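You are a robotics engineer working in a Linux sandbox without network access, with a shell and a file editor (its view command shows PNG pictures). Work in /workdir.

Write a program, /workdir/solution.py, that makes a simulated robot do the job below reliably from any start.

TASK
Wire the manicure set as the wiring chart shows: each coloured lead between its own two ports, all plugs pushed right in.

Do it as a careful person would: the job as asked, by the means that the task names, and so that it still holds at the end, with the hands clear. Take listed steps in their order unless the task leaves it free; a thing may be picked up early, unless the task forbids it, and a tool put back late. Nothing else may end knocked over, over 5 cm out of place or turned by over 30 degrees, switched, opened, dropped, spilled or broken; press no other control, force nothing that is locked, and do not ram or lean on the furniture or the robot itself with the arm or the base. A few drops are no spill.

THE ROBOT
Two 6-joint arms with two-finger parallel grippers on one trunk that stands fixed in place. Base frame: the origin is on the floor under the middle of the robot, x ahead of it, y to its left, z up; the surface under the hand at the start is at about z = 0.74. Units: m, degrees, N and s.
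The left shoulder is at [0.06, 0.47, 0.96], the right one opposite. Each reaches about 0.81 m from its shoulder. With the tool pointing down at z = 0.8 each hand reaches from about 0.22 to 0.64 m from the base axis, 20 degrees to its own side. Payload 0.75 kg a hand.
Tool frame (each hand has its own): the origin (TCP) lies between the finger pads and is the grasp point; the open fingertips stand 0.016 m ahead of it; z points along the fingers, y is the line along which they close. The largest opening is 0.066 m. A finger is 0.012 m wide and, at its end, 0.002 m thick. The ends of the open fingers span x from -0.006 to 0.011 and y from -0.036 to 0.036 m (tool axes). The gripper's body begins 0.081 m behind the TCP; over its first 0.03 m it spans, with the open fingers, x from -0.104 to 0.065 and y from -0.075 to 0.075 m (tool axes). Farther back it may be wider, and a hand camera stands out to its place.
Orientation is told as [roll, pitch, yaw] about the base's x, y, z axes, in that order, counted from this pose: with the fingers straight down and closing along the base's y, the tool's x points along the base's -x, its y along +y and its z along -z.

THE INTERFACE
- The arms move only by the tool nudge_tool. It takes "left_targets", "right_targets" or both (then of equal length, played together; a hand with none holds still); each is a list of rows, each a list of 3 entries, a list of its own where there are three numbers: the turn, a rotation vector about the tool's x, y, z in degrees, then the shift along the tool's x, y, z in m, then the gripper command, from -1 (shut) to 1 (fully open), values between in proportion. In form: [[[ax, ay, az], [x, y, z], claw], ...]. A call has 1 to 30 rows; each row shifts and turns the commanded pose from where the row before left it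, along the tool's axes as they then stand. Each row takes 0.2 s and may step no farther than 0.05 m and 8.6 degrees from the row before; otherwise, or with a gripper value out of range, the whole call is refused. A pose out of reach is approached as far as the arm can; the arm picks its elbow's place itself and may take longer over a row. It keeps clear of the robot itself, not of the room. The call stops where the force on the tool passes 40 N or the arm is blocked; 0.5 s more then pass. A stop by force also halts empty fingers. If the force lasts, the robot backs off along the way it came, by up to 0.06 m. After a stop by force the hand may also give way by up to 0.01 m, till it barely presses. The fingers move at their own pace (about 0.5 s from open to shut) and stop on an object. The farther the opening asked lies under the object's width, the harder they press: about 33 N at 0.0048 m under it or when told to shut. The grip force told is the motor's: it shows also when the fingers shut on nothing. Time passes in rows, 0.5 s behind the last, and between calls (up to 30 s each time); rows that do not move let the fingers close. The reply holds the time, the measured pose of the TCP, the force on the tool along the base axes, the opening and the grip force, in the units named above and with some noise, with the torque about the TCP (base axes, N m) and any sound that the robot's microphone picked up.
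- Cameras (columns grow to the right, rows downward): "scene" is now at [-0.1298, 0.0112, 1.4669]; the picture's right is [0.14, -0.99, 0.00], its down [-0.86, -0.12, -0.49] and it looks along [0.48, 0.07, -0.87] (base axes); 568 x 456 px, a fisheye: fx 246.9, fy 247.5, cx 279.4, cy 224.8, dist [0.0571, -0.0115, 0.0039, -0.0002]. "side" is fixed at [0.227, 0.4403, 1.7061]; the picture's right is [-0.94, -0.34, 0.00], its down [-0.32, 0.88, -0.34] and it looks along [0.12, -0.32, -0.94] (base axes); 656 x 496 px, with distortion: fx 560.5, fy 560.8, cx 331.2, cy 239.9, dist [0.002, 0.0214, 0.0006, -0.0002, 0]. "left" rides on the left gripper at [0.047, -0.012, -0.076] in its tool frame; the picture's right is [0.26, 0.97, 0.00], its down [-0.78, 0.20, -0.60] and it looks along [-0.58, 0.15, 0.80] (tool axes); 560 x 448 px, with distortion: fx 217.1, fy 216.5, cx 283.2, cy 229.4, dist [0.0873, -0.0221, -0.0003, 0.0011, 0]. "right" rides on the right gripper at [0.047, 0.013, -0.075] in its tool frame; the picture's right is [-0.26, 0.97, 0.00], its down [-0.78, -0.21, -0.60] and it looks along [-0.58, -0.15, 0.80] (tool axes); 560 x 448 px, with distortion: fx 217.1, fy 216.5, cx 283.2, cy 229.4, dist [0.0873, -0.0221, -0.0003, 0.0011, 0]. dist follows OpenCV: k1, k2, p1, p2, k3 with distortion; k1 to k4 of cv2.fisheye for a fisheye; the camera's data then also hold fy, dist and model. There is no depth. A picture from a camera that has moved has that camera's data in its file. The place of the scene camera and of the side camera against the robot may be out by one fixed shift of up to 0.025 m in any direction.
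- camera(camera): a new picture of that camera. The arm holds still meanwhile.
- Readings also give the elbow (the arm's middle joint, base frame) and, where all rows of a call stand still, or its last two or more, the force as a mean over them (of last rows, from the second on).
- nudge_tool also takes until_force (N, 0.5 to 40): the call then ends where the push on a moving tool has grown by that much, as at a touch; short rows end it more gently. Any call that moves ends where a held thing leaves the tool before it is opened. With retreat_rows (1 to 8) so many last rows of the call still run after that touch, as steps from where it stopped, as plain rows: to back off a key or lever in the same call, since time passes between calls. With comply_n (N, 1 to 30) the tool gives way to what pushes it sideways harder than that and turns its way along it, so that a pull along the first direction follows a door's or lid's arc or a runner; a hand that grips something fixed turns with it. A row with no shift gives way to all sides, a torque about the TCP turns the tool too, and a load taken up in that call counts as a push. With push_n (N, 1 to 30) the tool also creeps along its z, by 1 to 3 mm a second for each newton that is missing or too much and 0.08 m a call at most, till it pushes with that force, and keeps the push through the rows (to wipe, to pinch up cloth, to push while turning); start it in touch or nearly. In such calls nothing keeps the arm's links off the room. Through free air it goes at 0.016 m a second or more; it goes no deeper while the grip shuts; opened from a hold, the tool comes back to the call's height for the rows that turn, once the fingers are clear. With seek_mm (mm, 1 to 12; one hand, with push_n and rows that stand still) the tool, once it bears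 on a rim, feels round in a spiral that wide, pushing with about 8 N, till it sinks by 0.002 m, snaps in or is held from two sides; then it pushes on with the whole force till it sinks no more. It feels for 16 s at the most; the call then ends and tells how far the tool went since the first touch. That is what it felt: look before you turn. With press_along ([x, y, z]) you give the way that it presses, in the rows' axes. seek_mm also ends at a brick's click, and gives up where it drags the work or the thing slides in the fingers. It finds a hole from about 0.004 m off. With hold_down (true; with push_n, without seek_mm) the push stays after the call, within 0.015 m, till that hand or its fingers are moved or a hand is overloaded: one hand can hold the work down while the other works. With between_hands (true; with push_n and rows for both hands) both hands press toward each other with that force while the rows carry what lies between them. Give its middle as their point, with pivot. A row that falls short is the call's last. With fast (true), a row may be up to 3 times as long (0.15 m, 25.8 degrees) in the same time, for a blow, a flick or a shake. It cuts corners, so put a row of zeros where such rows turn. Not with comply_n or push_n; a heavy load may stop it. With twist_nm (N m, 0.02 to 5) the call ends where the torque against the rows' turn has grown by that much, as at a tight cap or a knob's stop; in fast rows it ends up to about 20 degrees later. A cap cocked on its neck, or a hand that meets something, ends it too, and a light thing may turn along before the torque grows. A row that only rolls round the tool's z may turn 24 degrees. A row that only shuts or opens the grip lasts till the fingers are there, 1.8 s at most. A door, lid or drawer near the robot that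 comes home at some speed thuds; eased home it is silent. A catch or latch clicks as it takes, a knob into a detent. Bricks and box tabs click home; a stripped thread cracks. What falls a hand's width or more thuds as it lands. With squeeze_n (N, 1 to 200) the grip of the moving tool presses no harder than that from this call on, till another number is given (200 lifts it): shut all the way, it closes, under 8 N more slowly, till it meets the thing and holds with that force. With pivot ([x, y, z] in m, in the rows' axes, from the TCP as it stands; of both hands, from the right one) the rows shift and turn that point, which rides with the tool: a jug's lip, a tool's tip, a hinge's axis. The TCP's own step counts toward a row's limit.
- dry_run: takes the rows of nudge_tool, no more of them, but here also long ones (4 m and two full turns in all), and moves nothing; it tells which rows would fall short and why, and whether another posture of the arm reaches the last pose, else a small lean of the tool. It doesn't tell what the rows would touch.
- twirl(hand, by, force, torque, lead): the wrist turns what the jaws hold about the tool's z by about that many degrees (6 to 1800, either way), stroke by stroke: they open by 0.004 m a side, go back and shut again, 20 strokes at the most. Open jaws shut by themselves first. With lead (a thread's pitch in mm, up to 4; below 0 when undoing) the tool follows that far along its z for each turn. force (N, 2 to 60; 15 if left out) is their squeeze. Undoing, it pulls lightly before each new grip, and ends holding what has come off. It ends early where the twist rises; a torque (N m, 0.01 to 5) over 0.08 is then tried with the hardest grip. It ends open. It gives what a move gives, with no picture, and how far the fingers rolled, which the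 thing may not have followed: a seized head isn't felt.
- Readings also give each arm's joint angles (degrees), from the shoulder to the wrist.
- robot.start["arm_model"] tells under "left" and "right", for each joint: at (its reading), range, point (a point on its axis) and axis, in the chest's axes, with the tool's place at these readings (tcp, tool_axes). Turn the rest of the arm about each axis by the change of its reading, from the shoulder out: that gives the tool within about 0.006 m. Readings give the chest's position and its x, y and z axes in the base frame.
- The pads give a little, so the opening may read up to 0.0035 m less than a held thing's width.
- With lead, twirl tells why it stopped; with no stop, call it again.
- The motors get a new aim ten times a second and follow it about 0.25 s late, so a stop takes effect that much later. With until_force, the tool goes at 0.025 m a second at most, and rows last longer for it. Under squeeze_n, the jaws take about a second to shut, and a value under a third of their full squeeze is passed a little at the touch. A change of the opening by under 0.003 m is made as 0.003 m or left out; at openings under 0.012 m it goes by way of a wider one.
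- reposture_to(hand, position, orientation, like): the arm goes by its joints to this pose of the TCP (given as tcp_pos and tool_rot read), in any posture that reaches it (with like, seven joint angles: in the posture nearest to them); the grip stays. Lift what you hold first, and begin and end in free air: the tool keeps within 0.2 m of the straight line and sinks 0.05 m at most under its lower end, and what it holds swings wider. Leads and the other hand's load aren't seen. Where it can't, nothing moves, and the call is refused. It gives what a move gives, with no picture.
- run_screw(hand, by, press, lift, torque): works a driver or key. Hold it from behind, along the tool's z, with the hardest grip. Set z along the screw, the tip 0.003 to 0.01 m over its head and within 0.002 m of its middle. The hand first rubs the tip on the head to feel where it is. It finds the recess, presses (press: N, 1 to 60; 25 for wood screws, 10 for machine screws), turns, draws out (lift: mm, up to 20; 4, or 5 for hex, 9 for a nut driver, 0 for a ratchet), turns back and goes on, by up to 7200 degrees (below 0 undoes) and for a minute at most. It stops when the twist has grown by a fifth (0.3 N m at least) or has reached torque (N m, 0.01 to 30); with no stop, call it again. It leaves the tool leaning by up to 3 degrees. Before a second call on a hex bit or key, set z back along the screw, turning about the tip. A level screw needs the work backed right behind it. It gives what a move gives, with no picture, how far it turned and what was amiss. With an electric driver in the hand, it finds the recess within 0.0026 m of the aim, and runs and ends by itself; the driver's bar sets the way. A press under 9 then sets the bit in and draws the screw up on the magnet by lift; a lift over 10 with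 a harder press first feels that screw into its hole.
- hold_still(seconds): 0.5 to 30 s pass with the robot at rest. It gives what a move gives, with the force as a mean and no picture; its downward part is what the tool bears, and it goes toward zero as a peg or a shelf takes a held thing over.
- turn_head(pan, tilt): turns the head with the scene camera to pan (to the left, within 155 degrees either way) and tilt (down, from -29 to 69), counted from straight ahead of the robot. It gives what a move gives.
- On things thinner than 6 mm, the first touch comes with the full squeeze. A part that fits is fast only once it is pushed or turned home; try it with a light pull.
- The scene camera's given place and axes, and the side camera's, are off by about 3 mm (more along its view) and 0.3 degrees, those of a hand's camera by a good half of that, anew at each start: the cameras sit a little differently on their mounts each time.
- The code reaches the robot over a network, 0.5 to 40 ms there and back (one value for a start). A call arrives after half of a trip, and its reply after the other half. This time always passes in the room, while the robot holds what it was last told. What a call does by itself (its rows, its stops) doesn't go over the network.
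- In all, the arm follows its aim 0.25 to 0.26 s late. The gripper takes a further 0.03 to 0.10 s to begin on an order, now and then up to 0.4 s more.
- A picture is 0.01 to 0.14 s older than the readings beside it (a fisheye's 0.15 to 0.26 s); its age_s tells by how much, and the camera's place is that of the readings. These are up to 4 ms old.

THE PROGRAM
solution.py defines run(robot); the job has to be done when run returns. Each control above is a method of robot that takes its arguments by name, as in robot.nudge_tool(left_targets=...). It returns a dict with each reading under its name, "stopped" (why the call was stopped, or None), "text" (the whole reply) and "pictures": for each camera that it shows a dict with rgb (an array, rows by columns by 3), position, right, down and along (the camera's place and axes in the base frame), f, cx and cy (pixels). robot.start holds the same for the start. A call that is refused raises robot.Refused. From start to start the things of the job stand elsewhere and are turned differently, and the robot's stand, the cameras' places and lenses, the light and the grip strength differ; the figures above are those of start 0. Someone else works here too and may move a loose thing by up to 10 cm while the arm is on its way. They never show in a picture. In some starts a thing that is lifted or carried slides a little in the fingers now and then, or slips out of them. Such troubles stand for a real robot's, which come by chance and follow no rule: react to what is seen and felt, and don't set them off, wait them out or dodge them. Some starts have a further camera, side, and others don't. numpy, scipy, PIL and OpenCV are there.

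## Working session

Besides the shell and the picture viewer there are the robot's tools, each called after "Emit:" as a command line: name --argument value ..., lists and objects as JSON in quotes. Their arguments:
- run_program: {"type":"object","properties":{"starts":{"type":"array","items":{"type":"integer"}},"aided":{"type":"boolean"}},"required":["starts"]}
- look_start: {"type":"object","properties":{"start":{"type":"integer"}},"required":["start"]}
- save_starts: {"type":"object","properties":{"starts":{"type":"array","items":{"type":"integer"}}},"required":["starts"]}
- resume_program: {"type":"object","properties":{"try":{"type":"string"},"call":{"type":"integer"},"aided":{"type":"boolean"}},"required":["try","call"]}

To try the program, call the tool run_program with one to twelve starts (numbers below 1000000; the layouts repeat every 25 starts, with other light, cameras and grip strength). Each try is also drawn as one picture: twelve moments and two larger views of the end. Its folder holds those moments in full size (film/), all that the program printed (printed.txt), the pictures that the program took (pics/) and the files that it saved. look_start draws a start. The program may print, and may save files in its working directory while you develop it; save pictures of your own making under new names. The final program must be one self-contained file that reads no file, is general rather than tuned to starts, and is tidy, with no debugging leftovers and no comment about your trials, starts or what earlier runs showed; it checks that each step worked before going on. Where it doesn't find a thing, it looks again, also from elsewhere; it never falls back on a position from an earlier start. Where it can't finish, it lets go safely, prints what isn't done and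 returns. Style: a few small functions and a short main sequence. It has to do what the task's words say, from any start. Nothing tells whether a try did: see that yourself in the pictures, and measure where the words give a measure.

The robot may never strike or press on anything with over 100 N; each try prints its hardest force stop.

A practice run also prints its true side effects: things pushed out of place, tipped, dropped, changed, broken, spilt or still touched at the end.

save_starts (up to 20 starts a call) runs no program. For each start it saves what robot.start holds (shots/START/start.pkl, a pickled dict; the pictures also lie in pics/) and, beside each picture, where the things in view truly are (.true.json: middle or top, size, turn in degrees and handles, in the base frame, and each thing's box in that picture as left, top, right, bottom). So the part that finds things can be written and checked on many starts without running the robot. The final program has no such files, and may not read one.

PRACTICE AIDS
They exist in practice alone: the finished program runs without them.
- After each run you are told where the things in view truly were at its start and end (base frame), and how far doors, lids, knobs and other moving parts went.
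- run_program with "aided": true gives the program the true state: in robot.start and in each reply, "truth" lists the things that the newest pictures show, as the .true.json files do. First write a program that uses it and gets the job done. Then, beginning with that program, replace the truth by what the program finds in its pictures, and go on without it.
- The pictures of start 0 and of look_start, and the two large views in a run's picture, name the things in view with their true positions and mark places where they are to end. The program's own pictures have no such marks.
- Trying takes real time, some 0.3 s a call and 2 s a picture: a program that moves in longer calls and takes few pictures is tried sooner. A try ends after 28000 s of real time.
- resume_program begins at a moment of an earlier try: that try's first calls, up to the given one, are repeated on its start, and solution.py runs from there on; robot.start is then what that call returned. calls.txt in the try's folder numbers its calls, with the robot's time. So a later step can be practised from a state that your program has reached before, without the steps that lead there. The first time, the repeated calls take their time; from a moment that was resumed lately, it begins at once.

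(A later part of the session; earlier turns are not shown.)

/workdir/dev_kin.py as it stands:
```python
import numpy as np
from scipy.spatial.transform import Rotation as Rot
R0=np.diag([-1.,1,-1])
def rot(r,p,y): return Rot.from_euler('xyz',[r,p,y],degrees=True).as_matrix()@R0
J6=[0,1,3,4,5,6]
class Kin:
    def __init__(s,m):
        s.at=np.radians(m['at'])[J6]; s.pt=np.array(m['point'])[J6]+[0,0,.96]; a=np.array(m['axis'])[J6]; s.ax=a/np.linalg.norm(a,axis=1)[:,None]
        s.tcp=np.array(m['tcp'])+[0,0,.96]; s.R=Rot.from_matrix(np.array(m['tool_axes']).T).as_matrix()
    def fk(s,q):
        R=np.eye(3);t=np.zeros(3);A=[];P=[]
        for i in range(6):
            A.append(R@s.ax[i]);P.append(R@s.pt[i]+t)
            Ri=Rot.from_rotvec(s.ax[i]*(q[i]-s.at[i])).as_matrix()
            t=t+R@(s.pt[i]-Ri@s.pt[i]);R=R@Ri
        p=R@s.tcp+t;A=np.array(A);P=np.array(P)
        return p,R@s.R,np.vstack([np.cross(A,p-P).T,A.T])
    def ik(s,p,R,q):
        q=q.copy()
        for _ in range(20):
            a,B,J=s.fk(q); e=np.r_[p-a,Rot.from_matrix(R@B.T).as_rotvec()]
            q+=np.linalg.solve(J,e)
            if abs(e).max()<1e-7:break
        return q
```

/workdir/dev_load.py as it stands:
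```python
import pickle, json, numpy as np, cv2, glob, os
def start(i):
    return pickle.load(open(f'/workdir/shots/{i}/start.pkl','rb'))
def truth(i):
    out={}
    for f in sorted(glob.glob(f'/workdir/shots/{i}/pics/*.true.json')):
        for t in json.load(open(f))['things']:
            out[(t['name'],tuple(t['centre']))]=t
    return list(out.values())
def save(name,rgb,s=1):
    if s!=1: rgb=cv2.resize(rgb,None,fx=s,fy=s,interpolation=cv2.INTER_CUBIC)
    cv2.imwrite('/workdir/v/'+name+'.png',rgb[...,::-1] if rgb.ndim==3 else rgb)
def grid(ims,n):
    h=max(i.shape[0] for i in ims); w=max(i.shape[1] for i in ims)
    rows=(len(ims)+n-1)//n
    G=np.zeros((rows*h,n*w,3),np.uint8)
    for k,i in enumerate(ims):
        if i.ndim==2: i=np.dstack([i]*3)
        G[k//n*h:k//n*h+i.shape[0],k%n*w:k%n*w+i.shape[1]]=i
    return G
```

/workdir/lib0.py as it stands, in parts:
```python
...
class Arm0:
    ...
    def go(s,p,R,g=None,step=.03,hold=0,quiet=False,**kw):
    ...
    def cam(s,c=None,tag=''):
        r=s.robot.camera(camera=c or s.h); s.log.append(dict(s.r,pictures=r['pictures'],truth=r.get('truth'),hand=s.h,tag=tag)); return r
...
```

View /workdir/v/g1.png

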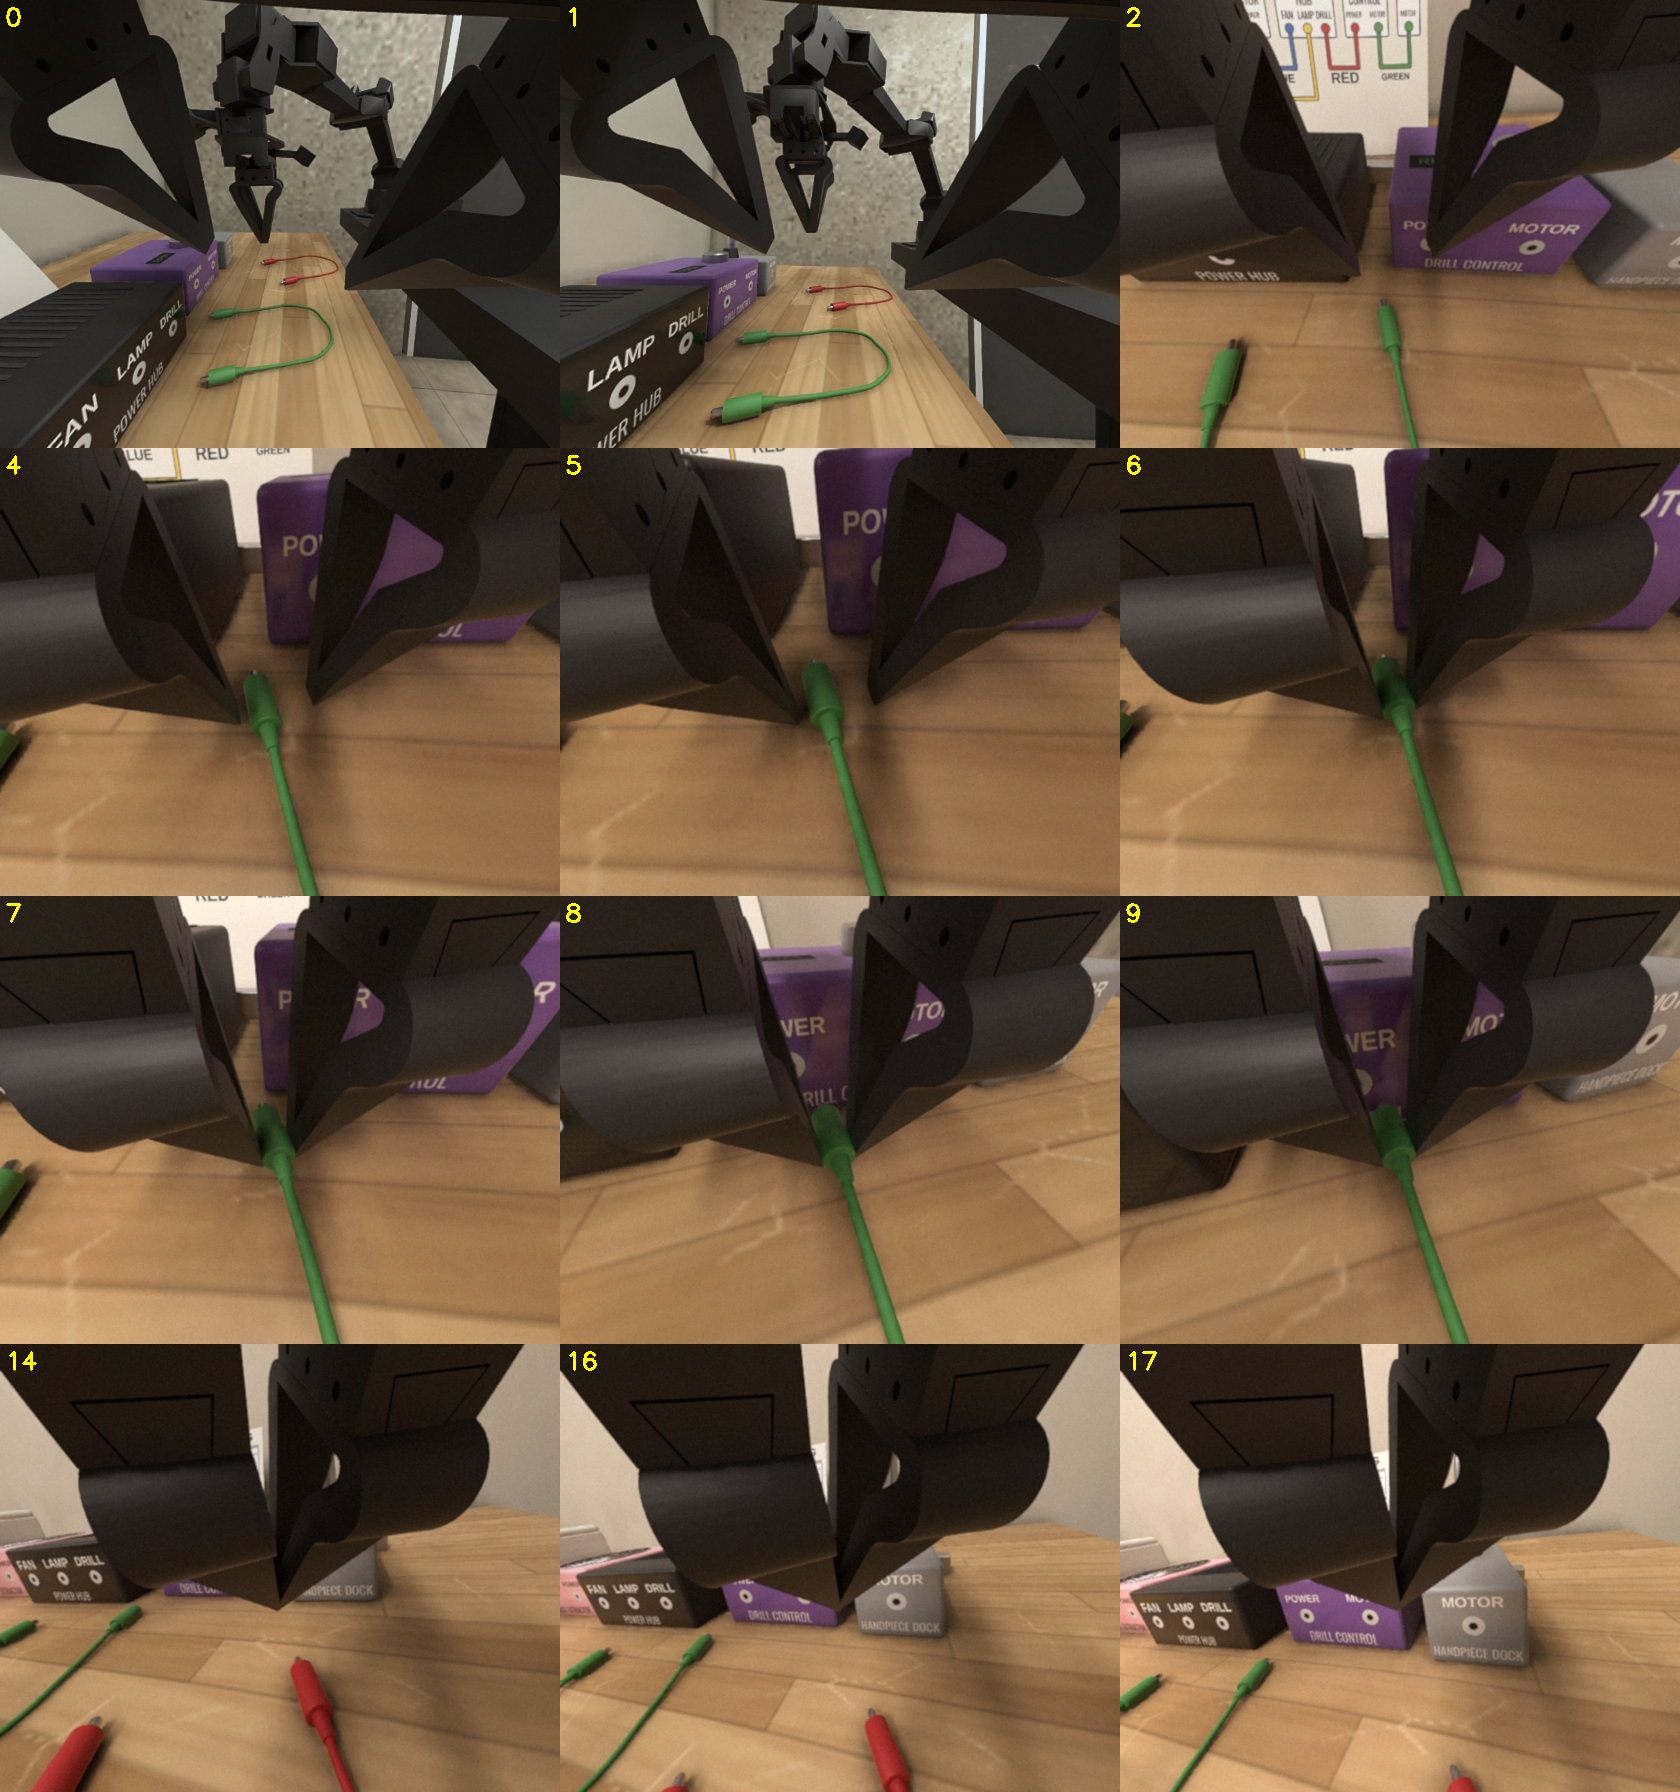

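```bash
cd /workdir; head -78 runs/005_start9/printed.txt | cut -c1-220; python3 -c "
from dev_load import *
L=pickle.load(open('runs/005_start9/log.pkl','rb'))
for r in L:
    x=[l for l in r['text'].split('\n') if 'reach' in l or 'clear' in l]
    if x: print(r['t'],r[r['hand']+'_joint angles'],x)
" | cut -c1-330 | head -8
```

```text
right cmd [0.4 0.  0.9] [0. 0. 0.] got [0.3984, -0.0018, 0.9035] [0.1, -0.1, 0.0] [-19.5, -27.1, -5.5] 0.0168 None 1.6 []
left cmd [0.36 0.2  0.95] [0. 0. 0.] got [0.3591, 0.2035, 0.9541] [-0.1, -0.1, 0.0] [-3.1, 4.8, 1.9] 0.0659 None 2.9 []
left cmd [0.38 0.16 0.95] [ -0. -45. -90.] got [0.3776, 0.1615, 0.952] [0.5, -44.9, -90.5] [-13.2, 4.9, -1.3] 0.0659 None 6.8 []
left cmd [0.38 0.14 0.9 ] [ -0. -60. -90.] got [0.3817, 0.139, 0.9079] [2.1, -59.8, -92.3] [2.3, -2.0, 5.3] 0.0659 None 7.9 []
left cmd [0.35 0.3  0.98] [0. 0. 0.] got [0.3482, 0.2986, 0.982] [-0.4, -0.3, -0.6] [-12.2, 6.4, -4.9] 0.0659 None 12.0 []
right cmd [ 0.4682 -0.0639  0.8747] [  0. -15.  18.] got [0.4655, -0.0636, 0.8602] [-0.7, -13.2, 17.8] [17.3, 19.7, -1.8] 0.0328 None 13.3 []
    0 [  2.7  -0.3 -55.5] 2.0 [ -0.14   3.55   4.91  -1.2  -10.26   1.35]
    1 [-0.4  0.6 -1.1] 0.2 [ 0.09  0.13 -0.02 -0.18 -0.15  0.38]
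    2 [-0.6  0.7  1.3] 0.1 [ 0.09 -0.1  -0.06 -0.08  0.1   0.03]
    3 [-0.5  1.4  1.1] 0.3 [ 0.08 -0.07 -0.11  0.18  0.   -0.15]
    4 [ 1.2 -1.4 -0.4] 0.1 [-0.14 -0.03  0.13 -0.17 -0.2  -0.  ]
    5 [-1.1  0.2 -0.9] 0.2 [ 0.17 -0.04  0.21 -0.23 -0.18  0.39]
    6 [-1.1  0.2 -0.9] 0.1 [ 0.15  0.03  0.16 -0.18 -0.12  0.29]
    7 [-0.2 -1.2 -0.8] 0.2 [-0.13 -0.    0.19  0.23 -0.06 -0.22]
right settle 7 [ 0.4682 -0.0639  0.8047] [0.9 0.3 0.8] [0.0, -14.9, 18.0] [10.0, 12.6, -1.9] 0.0328 None 19.5
    0 [  0.9   0.3 -34.2] 0.1 [-0.03  3.57  0.27 -0.57 -3.84  0.81]
    1 [1.4 0.2 1.9] 0.4 [ 0.04 -0.13 -0.11 -0.43 -0.03  0.38]
    2 [-1.3  0.5  1.3] 0.4 [ 0.07 -0.19  0.12  0.26  0.06 -0.41]
    3 [ 0.6 -0.7  0.5] 0.4 [-0.01 -0.14  0.26 -0.44 -0.23  0.26]
    4 [1.9 1.1 3.5] 0.3 [-0.03 -0.12 -0.41 -0.08  0.25 -0.12]
    5 [1.7 0.9 2.2] 0.4 [-0.05 -0.05 -0.31  0.03 -0.    0.09]
    6 [-1.2 -1.6 -2.5] 0.3 [-0.05 -0.03  0.57  0.15 -0.41  0.09]
    7 [ 0.2 -1.4 -0.8] 0.3 [-0.15 -0.04  0.27  0.12 -0.21 -0.47]
right settle 7 [ 0.4682 -0.0639  0.7697] [ 0.7 -1.   0.4] [0.3, -15.0, 17.7] [15.1, 17.6, -5.3] 0.0328 None 25.5
    0 [  0.7  -1.  -14.6] 0.4 [-0.04  1.63 -0.11 -0.48 -1.43  0.16]
    1 [-0.3 -2.  -4.6] 0.5 [-0.04  0.44  0.01 -0.27 -0.05  0.07]
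    2 [-1.7 -3.3 -4.7] 0.7 [-0.03  0.23  0.43 -0.23  0.02  0.2 ]
    3 [-1.8 -3.5 -4.7] 0.6 [-0.15  0.12  0.69  0.23 -0.26 -0.14]
    4 [-2.  -3.3 -4.4] 0.9 [ 0.06  0.3   0.29 -0.45  0.33  0.43]
    5 [-1.6 -2.4 -4.6] 1.1 [ 0.06  0.41  0.1  -0.37  0.3  -0.38]
    6 [-1.4 -2.8 -4.8] 0.8 [-0.2   0.35  0.15  0.46  0.23 -0.56]
    7 [-1.4 -2.6 -4.6] 0.9 [-0.12  0.35  0.15  0.21  0.23 -0.66]
right settle 7 [ 0.4682 -0.0639  0.7547] [-1.5 -2.3 -4.4] [0.8, -15.4, 17.2] [14.1, 16.1, 17.2] 0.0338 None 31.2
right cmd [ 0.4524 -0.0839  0.7189] [ -2.8 -10.1  19.3] got [0.4663, -0.0596, 0.7589] [0.4, -15.3, 18.7] [12.4, 17.2, 19.1] 0.0126 None 32.7 []
right cmd [ 0.4682 -0.0639  0.7947] [  0. -15.  18.] got [0.463, -0.0662, 0.7749] [-0.7, -13.3, 18.2] [-3.0, -3.2, -7.8] 0.0126 None 33.9 []
    0 [  4.9 -33.8   7.8] 18.1 [-1.43 -3.98  6.54 -4.99 -1.28 19.84]
    1 [1.2 0.  2.7] 0.4 [-0.01 -0.21 -0.07 -0.34  0.14  0.38]
    2 [0.4 1.8 1. ] 0.5 [ 0.01 -0.1   0.04  0.18 -0.39 -0.31]
    3 [ 0.  -0.1 -0.3] 0.3 [ 0.06 -0.12  0.33 -0.28 -0.46  0.15]
right settle 3 [ 0.4679 -0.1     0.7827] [ 0.  -0.1 -0.3] [-0.1, -14.7, -0.1] [0.9, 2.7, -6.2] 0.0126 None 36.6
right settle 7 [ 0.4879 -0.1     0.7827] [-1.  -0.5  0.4] [0.1, -15.0, -0.2] [-16.9, -16.1, 3.3] 0.0126 None 42.3
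right cmd [ 0.4682 -0.0639  0.7747] [  0. -15.  18.] got [0.4684, -0.065, 0.7775] [0.0, -15.0, 17.6] [-12.2, -14.4, 4.9] 0.0126 None 43.7 []
right cmd [ 0.4682 -0.0639  0.7597] [  0. -15.  18.] got [0.4677, -0.0643, 0.7632] [0.0, -14.7, 17.9] [-14.0, -15.6, 6.1] 0.0126 None 44.5 []
right cmd [ 0.4682 -0.0639  0.7597] [  0. -15.  18.] got [0.4692, -0.0632, 0.7633] [0.2, -15.2, 17.8] [-5.2, -5.8, 3.1] 0.0336 None 46.0 []
right cmd [ 0.4682 -0.0639  0.8547] [  0. -15.  18.] got [0.4648, -0.0678, 0.8339] [-0.9, -13.5, 18.0] [-3.3, -3.9, -7.2] 0.0336 None 47.3 []
right cmd [ 0.4131 -0.2766  0.8731] [  0. -40.  30.] got [0.4133, -0.2679, 0.8685] [0.0, -38.6, 29.8] [11.6, 7.3, -4.5] 0.0336 None 49.7 ["right hand out of reach, approached as far as the arm can: row 8 (row 8: the arm 
    0 [ -0.2  -8.7 -65.4] 1.4 [ -1.67  12.1    3.29  -4.4  -16.79   2.84]
    1 [ -1.2  -8.2 -65.7] 1.1 [  -1.5    12.08    3.09 -366.24  -16.08  364.29]
    2 [ -5.6   0.2 -65.4] 2.4 [-1.90000e-01  1.20700e+01  2.97000e+00  1.25228e+03  1.39800e+01
 -1.25456e+03]
    3 [ -6.8   2.7 -65.3] 2.8 [   0.21   12.07    2.96  171.44   13.99 -173.72]
    4 [  3.6 -16.1 -65.2] 1.1 [  -2.78   12.05    2.97  168.25   13.99 -170.35]
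    5 [  3.7 -16.4 -65.3] 1.1 [  -2.82   12.06    2.98  170.9    13.98 -172.9 ]
    6 [  3.6 -16.5 -65.3] 1.1 [  -2.83   12.05    3.05  171.05   13.98 -173.05]
    7 [  3.6 -16.5 -65.4] 1.1 [  -2.83   12.06    3.05  171.08   13.97 -173.08]
right settle 7 [ 0.4131 -0.2766  0.8031] [  3.5 -16.5 -65.4] [0.4, -39.2, 30.4] [-1.6, -1.0, 0.0] 0.0336 None 55.5
    0 [   3.5  -16.5 -100.4] 1.1 [  -2.82   19.58    2.48  172.35   20.9  -174.42]
    1 [ -0.3 -17.8 -72.7] 0.8 [ -2.66  14.02   1.82  -0.76 -15.92  -1.29]
    2 [ 12.  -11.3 -62. ] 2.8 [ -2.74  13.88  -0.19  -1.7  -15.68   1.24]
    3 [  1.8 -19.8 -71. ] 2.6 [ -2.67  13.81   1.7    5.59 -15.62  -5.69]
    4 [  6.4 -14.3 -65.8] 1.3 [ -2.7   13.72   0.62  -1.59 -15.38  -0.33]
    5 [ 10.4 -13.8 -63.6] 2.7 [ -2.69  13.81   0.22   3.04 -15.71  -3.66]
    6 [ 11.7 -10.9 -61.6] 2.2 [ -2.71  13.74  -0.1   -2.46 -15.78   0.52]
    7 [  2.5 -16.6 -69.4] 0.9 [ -2.68  13.81   1.3   -1.12 -15.49  -1.35]
right settle 7 [ 0.4131 -0.2766  0.7681] [  3.9 -17.5 -68.7] [-0.7, -39.5, 32.7] [4.6, 3.5, 0.9] 0.0336 None 61.6
    0 [  3.9 -17.5 -83.7] 2.4 [ -2.8   17.09   0.67   1.09 -18.23  -1.37]
    1 [ 10.5 -12.9 -68.2] 2.6 [ -3.06  15.11  -0.73  -4.31 -15.86   3.69]
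    2 [  1.5 -18.6 -70.8] 0.8 [ -3.    14.27   0.79  -3.23 -15.29   0.97]
    3 [  1.3 -19.1 -71.2] 1.2 [ -2.88  14.28   0.85  -1.29 -15.2   -1.86]
    4 [  7.5 -16.9 -66.7] 2.7 [ -2.88  14.22   0.07   1.31 -15.47  -1.6 ]
    5 [  7.1 -13.9 -65.9] 2.6 [ -2.7   14.21  -0.17  -1.6  -15.27   1.48]
    6 [  2.4 -18.4 -70.4] 1.8 [ -2.7   14.23   0.59   0.87 -15.05  -1.76]
    7 [  1.4 -17.1 -70.3] 1.7 [ -2.71  14.21   0.66  -2.06 -15.05   1.36]
right settle 7 [ 0.4131 -0.2766  0.7531] [  5.4 -15.7 -67.7] [0.7, -39.2, 30.3] [5.1, 3.9, -0.4] 0.0336 None 67.5
right cmd [ 0.4044 -0.2817  0.7455] [  0.2 -38.6  29.9] got [0.4074, -0.2619, 0.8203] [0.6, -39.1, 30.2] [6.0, 2.8, -1.1] 0.0 None 69.0 []
right cmd [ 0.4131 -0.2766  0.7931] [  0. -40.  30.] got [0.4102, -0.2612, 0.8542] [0.5, -38.6, 30.1] [-3.0, -2.3, -9.7] 0.0 None 69.9 []
    0 [ 54.7  81.2 -73.1] 30.5 [   15.58    26.52   -26.32  1726.38    29.66 -1689.88]
    1 [ 54.4  80.3 -74. ] 30.5 [   15.47    26.59   -26.18  2984.38   -27.63 -2947.99]
49.7 [29.8, 5.5, 0.0, 134.1, -1.5, 1.8, 1.4] ["right hand out of reach, approached as far as the arm can: row 8 (row 8: the arm can't take that pose from this posture; short by 0.007 m and 1.0 degrees)"]
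49.7 [29.8, 5.5, 0.0, 134.1, -1.5, 1.8, 1.4] ["right hand out of reach, approached as far as the arm can: row 8 (row 8: the arm can't take that pose from this posture; short by 0.007 m and 1.0 degrees)"]
50.5 [29.6, 5.5, 0.0, 134.3, 1.3, 1.1, -1.0] ["right hand out of reach, approached as far as the arm can: row 1 (row 1: the arm can't take that pose from this posture; short by 0.02 m and 0.0 degrees)"]
70.7 [30.9, 8.0, 0.0, 134.4, -1.2, -0.9, 1.8] ["right hand out of reach, approached as far as the arm can: row 1 (row 1: the arm can't take that pose from this posture; short by 0.018 m and 5.0 degrees)"]
```

```bash
cd /workdir; cat > dev_cam.py <<'E'
import numpy as np, cv2
from scipy.spatial.transform import Rotation as Rot
class Cam:
    def __init__(s,p):
        s.rgb=p['rgb'];s.t=np.array(p['position'],float);s.R=Rot.from_matrix(np.array([p['right'],p['down'],p['along']]).T).as_matrix()
        s.f=np.array([p['f'],p['fy']]);s.c=np.array([p['cx'],p['cy']]);s.d=np.array(p['dist']);s.fish=p['model']=='fisheye'
        s.K=np.array([[s.f[0],0,s.c[0]],[0,s.f[1],s.c[1]],[0,0,1]])
    def pix(s,X):
        z=np.maximum(X[...,2],1e-4);x=X[...,0]/z;y=X[...,1]/z;r2=x*x+y*y;d=s.d
        if s.fish:
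            r=np.sqrt(r2)+1e-12;a=np.arctan(r);k=a*(1+d[0]*a**2+d[1]*a**4+d[2]*a**6+d[3]*a**8)/r
            return np.stack([x*k,y*k],-1)*s.f+s.c
        r2=np.minimum(r2,3.5)
        k=1+d[0]*r2+d[1]*r2**2+d[4]*r2**3
        return np.stack([x*k+2*d[2]*x*y+d[3]*(r2+2*x*x),y*k+d[2]*(r2+2*y*y)+2*d[3]*x*y],-1)*s.f+s.c
    def proj(s,P): return s.pix((np.asarray(P)-s.t)@s.R)
    def ray(s,uv):
        uv=np.asarray(uv,float);q=uv.reshape(-1,1,2)
        n=(cv2.fisheye.undistortPoints(q,s.K,s.d) if s.fish else cv2.undistortPointsIter(q,s.K,s.d,None,None,(3,30,1e-9))).reshape(uv.shape)
        return np.concatenate([n,np.ones_like(n[...,:1])],-1)
    def sample(s,P,img=None,interp=cv2.INTER_LINEAR):
        uv=s.proj(P).astype(np.float32)
        return cv2.remap(s.rgb if img is None else img,uv[...,0],uv[...,1],interp)
def face_grid(c,yaw,w,h,res=.0005,m=.01):
    a=np.radians(yaw+90);n=np.array([np.cos(a),np.sin(a),0]);u=np.array([np.sin(a),-np.cos(a),0])
    o=np.array([c[0],c[1],.74])-.075*n
    U,V=np.meshgrid(np.arange(-w/2-m,w/2+m,res),np.arange(h+m,-m,-res))
    return o+U[...,None]*u+V[...,None]*[0,0,1]
E
python3 -c "
from dev_load import *
from dev_cam import *
L=pickle.load(open('runs/003_start0/log.pkl','rb'))
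C=[Cam(p) for r in L for c,p in r['pictures'].items()]
D={'drill':([.534,-.078],-89,.15),'hub':([.545,.121],-90,.19),'dust':([.554,.336],-89,.17),'dock':([.53,-.226],-86,.08),'lamp':([.555,.535],-90,.19)}
ims=[]
for k,d in((0,'drill'),(1,'drill'),(2,'drill'),(3,'drill'),(4,'dock'),(5,'dock'),(6,'dust'),(8,'dust'),(7,'hub'),(9,'lamp'),(10,'hub'),(11,'drill')):
    i=C[k].sample(face_grid(*D[d],.09)); cv2.rectangle(i,(20,20),(20+int(D[d][2]*2000),200),(0,255,0),1); i[120,::4]=(0,255,255); ims.append(i)
save('g1',grid(ims,4))
"
```

```text
(no output)
```

View /workdir/v/g1.png

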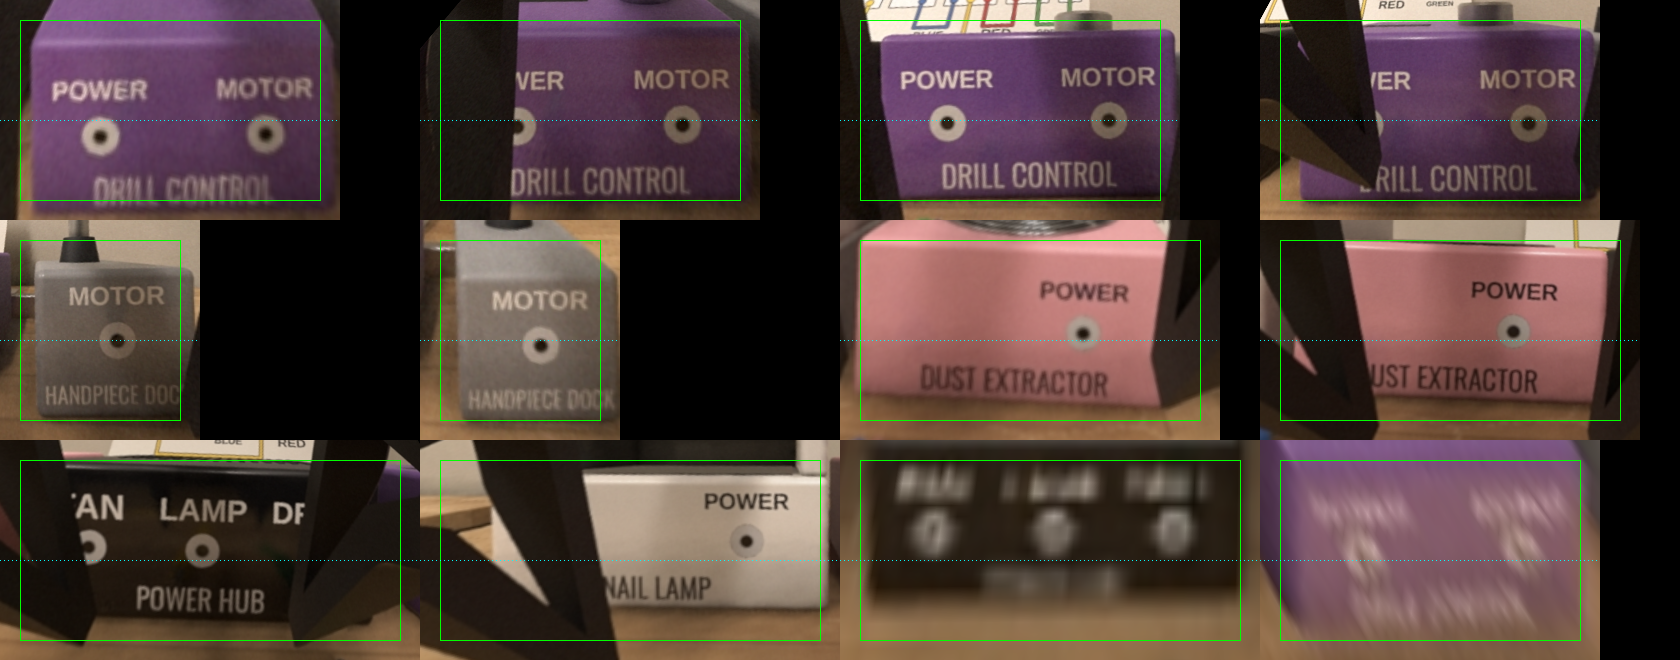

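```bash
cd /workdir; python3 - <<'E'
import re
s=open('dev_kin.py').read()
s=s[:s.index('    def ik')]+'''    def ik(s,p,R,q):
        q=q.copy()
        for _ in range(60):
            a,B,J=s.fk(q); e=np.r_[p-a,Rot.from_matrix(R@B.T).as_rotvec()]
            if abs(e).max()<1e-6:break
            d=np.linalg.solve(J.T@J+1e-6*np.eye(6),J.T@e); q+=d/max(1,abs(d).max()/.3)
        s.err=abs(e).max()
        return q
def frame(yaw,tilt,roll=0):
    return Rot.from_euler('ZXY',[yaw,roll,-tilt],degrees=True).as_matrix()@R0
'''
open('dev_kin.py','w').write(s)
E
cat > exp.py <<'E'
W={'nail lamp':.19,'dust extractor':.17,'power hub':.19,'drill control':.15,'handpiece dock':.08}
def run(robot):
    LOG=[]
    R=Arm0(robot,'right',LOG);L=Arm0(robot,'left',LOG)
    robot.turn_head(pan=8,tilt=50)
    R.go([.35,-.35,1.05],frame(0,0),quiet=True);L.go([.35,.6,1.05],frame(0,0),quiet=True)
    D={}
    for c in('scene','side'):
        for t in R.cam(c)['truth']:
            if t['name'] in W: D[t['name']]=t
    print(list(D))
    def ok(A,p,M):
        q=A.K.ik(p,M,A.q()); return A.K.err<1e-4 and q[4]>.15 and q[2]>.35
    for A,names in((R,['handpiece dock','drill control','power hub']),(L,['nail lamp','dust extractor','power hub'])):
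        sg=1 if A is R else -1
        for n in names:
            if n not in D: continue
            t=D[n];a=np.radians(t['yaw']+90);f=np.array([np.cos(a),np.sin(a),0]);u=np.array([f[1],-f[0],0])
            o=np.array([*t['centre'][:2],.74])-.075*f
            us={'handpiece dock':[.02,0,-.02],'drill control':[.04,0,-.04],'power hub':[.06,.03,0,-.03,-.06],'dust extractor':[.035,0,-.03],'nail lamp':[.04,0,-.03]}[n][::sg]
            for k,uu in enumerate(us):
                for (back,z,yaw,tilt) in[(.04,.04,0,12),(.06,.06,15*sg,15),(.09,.08,-10*sg,15)][::(-1)**k]:
                    d=Rot.from_euler('z',yaw,degrees=True).apply(f)
                    p=o+uu*u-back*d+[0,0,z]
                    for roll in(0,15,25):
                        M=frame(t['yaw']+90+yaw,tilt,roll*sg)
                        if ok(A,p,M):
                            r=A.go(p,M,quiet=True,hold=1);A.cam(tag=n)
                            if r['stopped'] or 'reach' in r['text']: print(r['text'])
                            break
        A.go([.33,-.3*sg,1.0],frame(0,0))
    R.go([.33,-.05,.92],frame(0,0),g=-.5)
    L.go([.38,.2,.97],rot(0,-45,-80)); L.cam(tag='grip')
    L.go([.42,.2,1.03],rot(0,-60,-90)); L.cam(tag='grip')
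    R.go([.33,-.05,.92],frame(-60,0));L.cam(tag='grip')
    R.go([.33,-.05,.92],frame(60,0));L.cam(tag='grip')
    pickle.dump((LOG,D),open('log.pkl','wb'))
E
cat dev_kin.py lib0.py exp.py > solution.py; python3 -c "
from dev_kin import *
print(frame(0,0,20)[:,2],frame(0,20,0)[:,2])"
```

```text
[ 0.          0.34202014 -0.93969262] [ 0.34202014  0.         -0.93969262]
```

Emit:
run_program --starts '[0,7,14]' --aided true

```text
start 0: the program ran to its end; ended at 82 s after 88 calls; force stops 0; side effects: none; picture: runs/006_start0/film.png
truly, at the start (base frame, m): yellow lead middle [0.272, 0.302, 0.742]; yellow plug middle [0.393, 0.478, 0.747], turned -87.0 degrees; yellow plug middle [0.41, 0.139, 0.747], turned -87.0 degrees; blue lead middle [0.311, 0.393, 0.743]; blue plug middle [0.425, 0.401, 0.747], turned -124.0 degrees; blue plug middle [0.348, 0.285, 0.747], turned -124.0 degrees; green lead middle [0.311, 0.019, 0.743]; green plug middle [0.417, 0.061, 0.747], turned -97.0 degrees; green plug middle [0.402, -0.048, 0.747], turned -97.0 degrees; red lead middle [0.284, -0.07, 0.744]; red plug middle [0.371, 0.008, 0.747], turned -75.0 degrees; red plug middle [0.389, -0.104, 0.747], turned -75.0 degrees; drill control middle [0.534, -0.078, 0.79], turned -89.0 degrees; power hub middle [0.545, 0.121, 0.783], turned -90.0 degrees; dust extractor middle [0.554, 0.336, 0.784], turned -89.0 degrees; handpiece dock middle [0.53, -0.226, 0.848], turned -86.0 degrees
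truly, at the end (base frame, m): yellow lead middle [0.272, 0.302, 0.742]; yellow plug middle [0.393, 0.478, 0.747], turned -87.0 degrees; yellow plug middle [0.41, 0.139, 0.747], turned -87.0 degrees; blue lead middle [0.311, 0.393, 0.743]; blue plug middle [0.425, 0.401, 0.747], turned -124.0 degrees; blue plug middle [0.348, 0.285, 0.747], turned -124.0 degrees; green lead middle [0.311, 0.019, 0.743]; green plug middle [0.417, 0.061, 0.747], turned -97.0 degrees; green plug middle [0.402, -0.048, 0.747], turned -97.0 degrees; red lead middle [0.284, -0.07, 0.744]; red plug middle [0.371, 0.008, 0.747], turned -75.0 degrees; red plug middle [0.389, -0.104, 0.747], turned -75.0 degrees; drill control middle [0.534, -0.078, 0.79], turned -89.0 degrees; power hub middle [0.545, 0.121, 0.783], turned -90.0 degrees; handpiece dock middle [0.53, -0.226, 0.848], turned -86.0 degrees; dust extractor middle [0.554, 0.336, 0.784], turned -89.0 degrees
['nail lamp', 'handpiece dock', 'drill control', 'dust extractor']
right cmd [ 0.33 -0.3   1.  ] [0. 0. 0.] got [0.3322, -0.2985, 0.9964] [0.5, 0.2, 0.1] [10.8, 7.1, 2.1] 0.066 None 37.3 []
left cmd [0.33 0.3  1.  ] [0. 0. 0.] got [0.3291, 0.2998, 0.9924] [0.8, 0.8, -0.2] [0.7, -1.6, -8.1] 0.066 None 67.3 []
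right cmd [ 0.33 -0.05  0.92] [0. 0. 0.] got [0.3295, -0.0526, 0.9257] [0.6, -0.2, 0.2] [-9.4, -15.5, -2.3] 0.0166 None 69.6 []
left cmd [0.38 0.2  0.97] [ -0. -45. -80.] got [0.3783, 0.2005, 0.971] [0.2, -44.9, -80.4] [-10.6, 3.5, -1.9] 0.066 None 73.3 []
left cmd [0.42 0.2  1.03] [ -0. -60. -90.] got [0.4183, 0.2, 1.0295] [-0.1, -59.6, -89.9] [-11.6, 1.7, -1.4] 0.066 None 74.7 []
right cmd [ 0.33 -0.05  0.92] [  0.   0. -60.] got [0.3298, -0.0506, 0.9252] [0.5, 0.4, -59.5] [-2.8, -3.6, 1.6] 0.0166 None 77.3 []
right cmd [ 0.33 -0.05  0.92] [ 0.  0. 60.] got [0.3298, -0.0505, 0.925] [0.0, -0.5, 59.6] [-0.6, -1.5, 2.0] 0.0166 None 81.8 []

start 7: the program ran to its end; ended at 56 s after 52 calls; force stops 0; side effects: none; picture: runs/006_start7/film.png
truly, at the start (base frame, m): yellow lead middle [0.33, 0.311, 0.742]; yellow plug middle [0.431, 0.499, 0.747], turned -81.0 degrees; yellow plug middle [0.483, 0.163, 0.747], turned -81.0 degrees; blue lead middle [0.38, 0.339, 0.743]; blue plug middle [0.491, 0.367, 0.747], turned -113.0 degrees; blue plug middle [0.435, 0.239, 0.747], turned -113.0 degrees; green lead middle [0.405, 0.055, 0.743]; green plug middle [0.508, 0.102, 0.747], turned -94.0 degrees; green plug middle [0.5, -0.008, 0.747], turned -94.0 degrees; red lead middle [0.397, -0.132, 0.743]; red plug middle [0.503, -0.09, 0.747], turned -97.0 degrees; red plug middle [0.489, -0.199, 0.747], turned -97.0 degrees; dust extractor middle [0.639, 0.37, 0.784], turned -93.0 degrees; nail lamp middle [0.614, 0.583, 0.816], turned -92.0 degrees; drill control middle [0.632, -0.036, 0.79], turned -85.0 degrees; power hub middle [0.634, 0.157, 0.783], turned -91.0 degrees
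truly, at the end (base frame, m): yellow lead middle [0.33, 0.311, 0.742]; yellow plug middle [0.431, 0.499, 0.747], turned -81.0 degrees; yellow plug middle [0.483, 0.163, 0.747], turned -81.0 degrees; blue lead middle [0.38, 0.339, 0.743]; blue plug middle [0.491, 0.367, 0.747], turned -113.0 degrees; blue plug middle [0.435, 0.239, 0.747], turned -113.0 degrees; green lead middle [0.405, 0.055, 0.743]; green plug middle [0.508, 0.102, 0.747], turned -94.0 degrees; green plug middle [0.5, -0.008, 0.747], turned -94.0 degrees; red lead middle [0.397, -0.132, 0.743]; red plug middle [0.503, -0.09, 0.747], turned -97.0 degrees; red plug middle [0.489, -0.199, 0.747], turned -97.0 degrees; power hub middle [0.634, 0.157, 0.783], turned -91.0 degrees; drill control middle [0.632, -0.036, 0.79], turned -85.0 degrees; dust extractor middle [0.639, 0.37, 0.784], turned -93.0 degrees; handpiece dock middle [0.641, -0.193, 0.848], turned -92.0 degrees
['nail lamp', 'handpiece dock']
right cmd [ 0.33 -0.3   1.  ] [0. 0. 0.] got [0.3308, -0.2994, 0.9953] [0.5, 0.6, -0.2] [10.7, 8.1, 1.0] 0.0659 None 23.6 []
left cmd [0.33 0.3  1.  ] [0. 0. 0.] got [0.3305, 0.3035, 0.9919] [0.9, 0.8, 0.1] [1.9, -1.1, -8.6] 0.0659 None 41.0 []
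right cmd [ 0.33 -0.05  0.92] [0. 0. 0.] got [0.3296, -0.0521, 0.927] [0.8, 0.0, -0.1] [-10.3, -15.2, -2.1] 0.0168 None 43.4 []
left cmd [0.38 0.2  0.97] [ -0. -45. -80.] got [0.3786, 0.2009, 0.9715] [0.6, -44.7, -80.3] [-11.5, 3.5, -1.5] 0.0659 None 46.9 []
left cmd [0.42 0.2  1.03] [ -0. -60. -90.] got [0.4167, 0.2004, 1.0298] [0.4, -59.5, -90.2] [-13.5, 2.1, -2.2] 0.0659 None 48.4 []
right cmd [ 0.33 -0.05  0.92] [  0.   0. -60.] got [0.3303, -0.0494, 0.9261] [0.6, 0.5, -59.8] [1.1, 2.8, 3.8] 0.0168 None 51.0 []
right cmd [ 0.33 -0.05  0.92] [ 0.  0. 60.] got [0.33, -0.0498, 0.9254] [0.2, -0.6, 59.5] [-7.6, -10.1, -1.6] 0.0168 None 55.6 []

start 14: the program ran to its end; ended at 70 s after 70 calls; force stops 0; side effects: none; picture: runs/006_start14/film.png
truly, at the start (base frame, m): yellow lead middle [0.314, 0.357, 0.742]; yellow plug middle [0.443, 0.526, 0.747], turned -90.0 degrees; yellow plug middle [0.442, 0.186, 0.747], turned -90.0 degrees; blue lead middle [0.252, 0.275, 0.743]; blue plug middle [0.341, 0.346, 0.747], turned -90.0 degrees; blue plug middle [0.343, 0.206, 0.747], turned -88.0 degrees; green lead middle [0.297, 0.038, 0.743]; green plug middle [0.385, 0.109, 0.747], turned -80.0 degrees; green plug middle [0.404, 0.001, 0.747], turned -80.0 degrees; red lead middle [0.312, -0.178, 0.743]; red plug middle [0.409, -0.12, 0.747], turned -88.0 degrees; red plug middle [0.412, -0.23, 0.747], turned -88.0 degrees; dust extractor middle [0.605, 0.325, 0.784], turned -90.0 degrees; power hub middle [0.573, 0.122, 0.783], turned -86.0 degrees; drill control middle [0.576, -0.085, 0.79], turned -91.0 degrees; nail lamp middle [0.583, 0.533, 0.816], turned -95.0 degrees
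truly, at the end (base frame, m): yellow lead middle [0.314, 0.357, 0.742]; yellow plug middle [0.443, 0.526, 0.747], turned -90.0 degrees; yellow plug middle [0.442, 0.186, 0.747], turned -90.0 degrees; blue lead middle [0.252, 0.275, 0.743]; blue plug middle [0.341, 0.346, 0.747], turned -90.0 degrees; blue plug middle [0.343, 0.206, 0.747], turned -88.0 degrees; green lead middle [0.297, 0.038, 0.743]; green plug middle [0.385, 0.109, 0.747], turned -80.0 degrees; green plug middle [0.404, 0.001, 0.747], turned -80.0 degrees; red lead middle [0.312, -0.178, 0.743]; red plug middle [0.409, -0.12, 0.747], turned -88.0 degrees; red plug middle [0.412, -0.23, 0.747], turned -88.0 degrees; drill control middle [0.576, -0.085, 0.79], turned -91.0 degrees; power hub middle [0.573, 0.122, 0.783], turned -86.0 degrees; dust extractor middle [0.605, 0.325, 0.784], turned -90.0 degrees; handpiece dock middle [0.586, -0.221, 0.848], turned -92.0 degrees
['nail lamp', 'handpiece dock', 'drill control']
right cmd [ 0.33 -0.3   1.  ] [0. 0. 0.] got [0.3331, -0.2982, 0.9972] [0.6, 0.3, 0.2] [11.9, 8.3, 2.6] 0.066 None 37.7 []
left cmd [0.33 0.3  1.  ] [0. 0. 0.] got [0.3294, 0.3034, 0.9937] [0.5, 0.6, 0.1] [-0.8, 1.7, -7.2] 0.066 None 55.0 []
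right cmd [ 0.33 -0.05  0.92] [0. 0. 0.] got [0.3274, -0.054, 0.9249] [0.6, 0.1, 0.1] [-11.3, -17.1, -3.8] 0.0163 None 57.4 []
left cmd [0.38 0.2  0.97] [ -0. -45. -80.] got [0.3772, 0.2015, 0.9714] [0.6, -44.7, -80.3] [-11.8, 3.1, -1.2] 0.066 None 60.9 []
left cmd [0.42 0.2  1.03] [ -0. -60. -90.] got [0.4174, 0.2012, 1.0305] [0.4, -59.6, -90.3] [-12.3, 2.3, -2.2] 0.066 None 62.3 []
right cmd [ 0.33 -0.05  0.92] [  0.   0. -60.] got [0.3289, -0.0508, 0.9255] [0.4, 0.4, -59.5] [-5.9, -9.3, 0.8] 0.0163 None 64.9 []
right cmd [ 0.33 -0.05  0.92] [ 0.  0. 60.] got [0.3286, -0.0508, 0.9257] [0.2, -0.3, 59.7] [-11.9, -18.8, -3.1] 0.0163 None 69.5 []
```

```bash
cd /workdir; python3 - <<'E'
s=open('exp.py').read()
s=s.replace("    print(list(D))","""    x=robot.start['left_tcp_pos'][0]
    KN={.355:{'dust extractor':([.639,.37],-93),'power hub':([.634,.157],-91),'drill control':([.632,-.036],-85)},.3572:{'dust extractor':([.605,.325],-90),'power hub':([.573,.122],-86)},.3272:{'power hub':([.545,.121],-90)}}
    D={n:dict(centre=c,yaw=y) for n,(c,y) in KN[x].items()}""")
s=s[:s.index("    R.go([.33,-.05,.92],frame(0,0),g=-.5)")]+"    pickle.dump((LOG,D),open('log.pkl','wb'))\n"
s=s.replace("A.go([.33,-.3*sg,1.0],frame(0,0))","A.go([.33,-.3*sg,1.0],frame(0,0),quiet=True)")
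open('exp.py','w').write(s)
E
cat dev_kin.py lib0.py exp.py > solution.py
python3 -c "
from dev_load import *
L,D=pickle.load(open('runs/006_start0/log.pkl','rb'))
ims=[cv2.resize((255*(p['rgb'][::-1,::-1][0:330,130:430]/255.)**.6).astype(np.uint8),None,fx=1.5,fy=1.5,interpolation=cv2.INTER_CUBIC) for r in L if r.get('tag')=='grip' for c,p in r['pictures'].items()]
save('g1',grid(ims,4))
"
```

```text
(no output)
```

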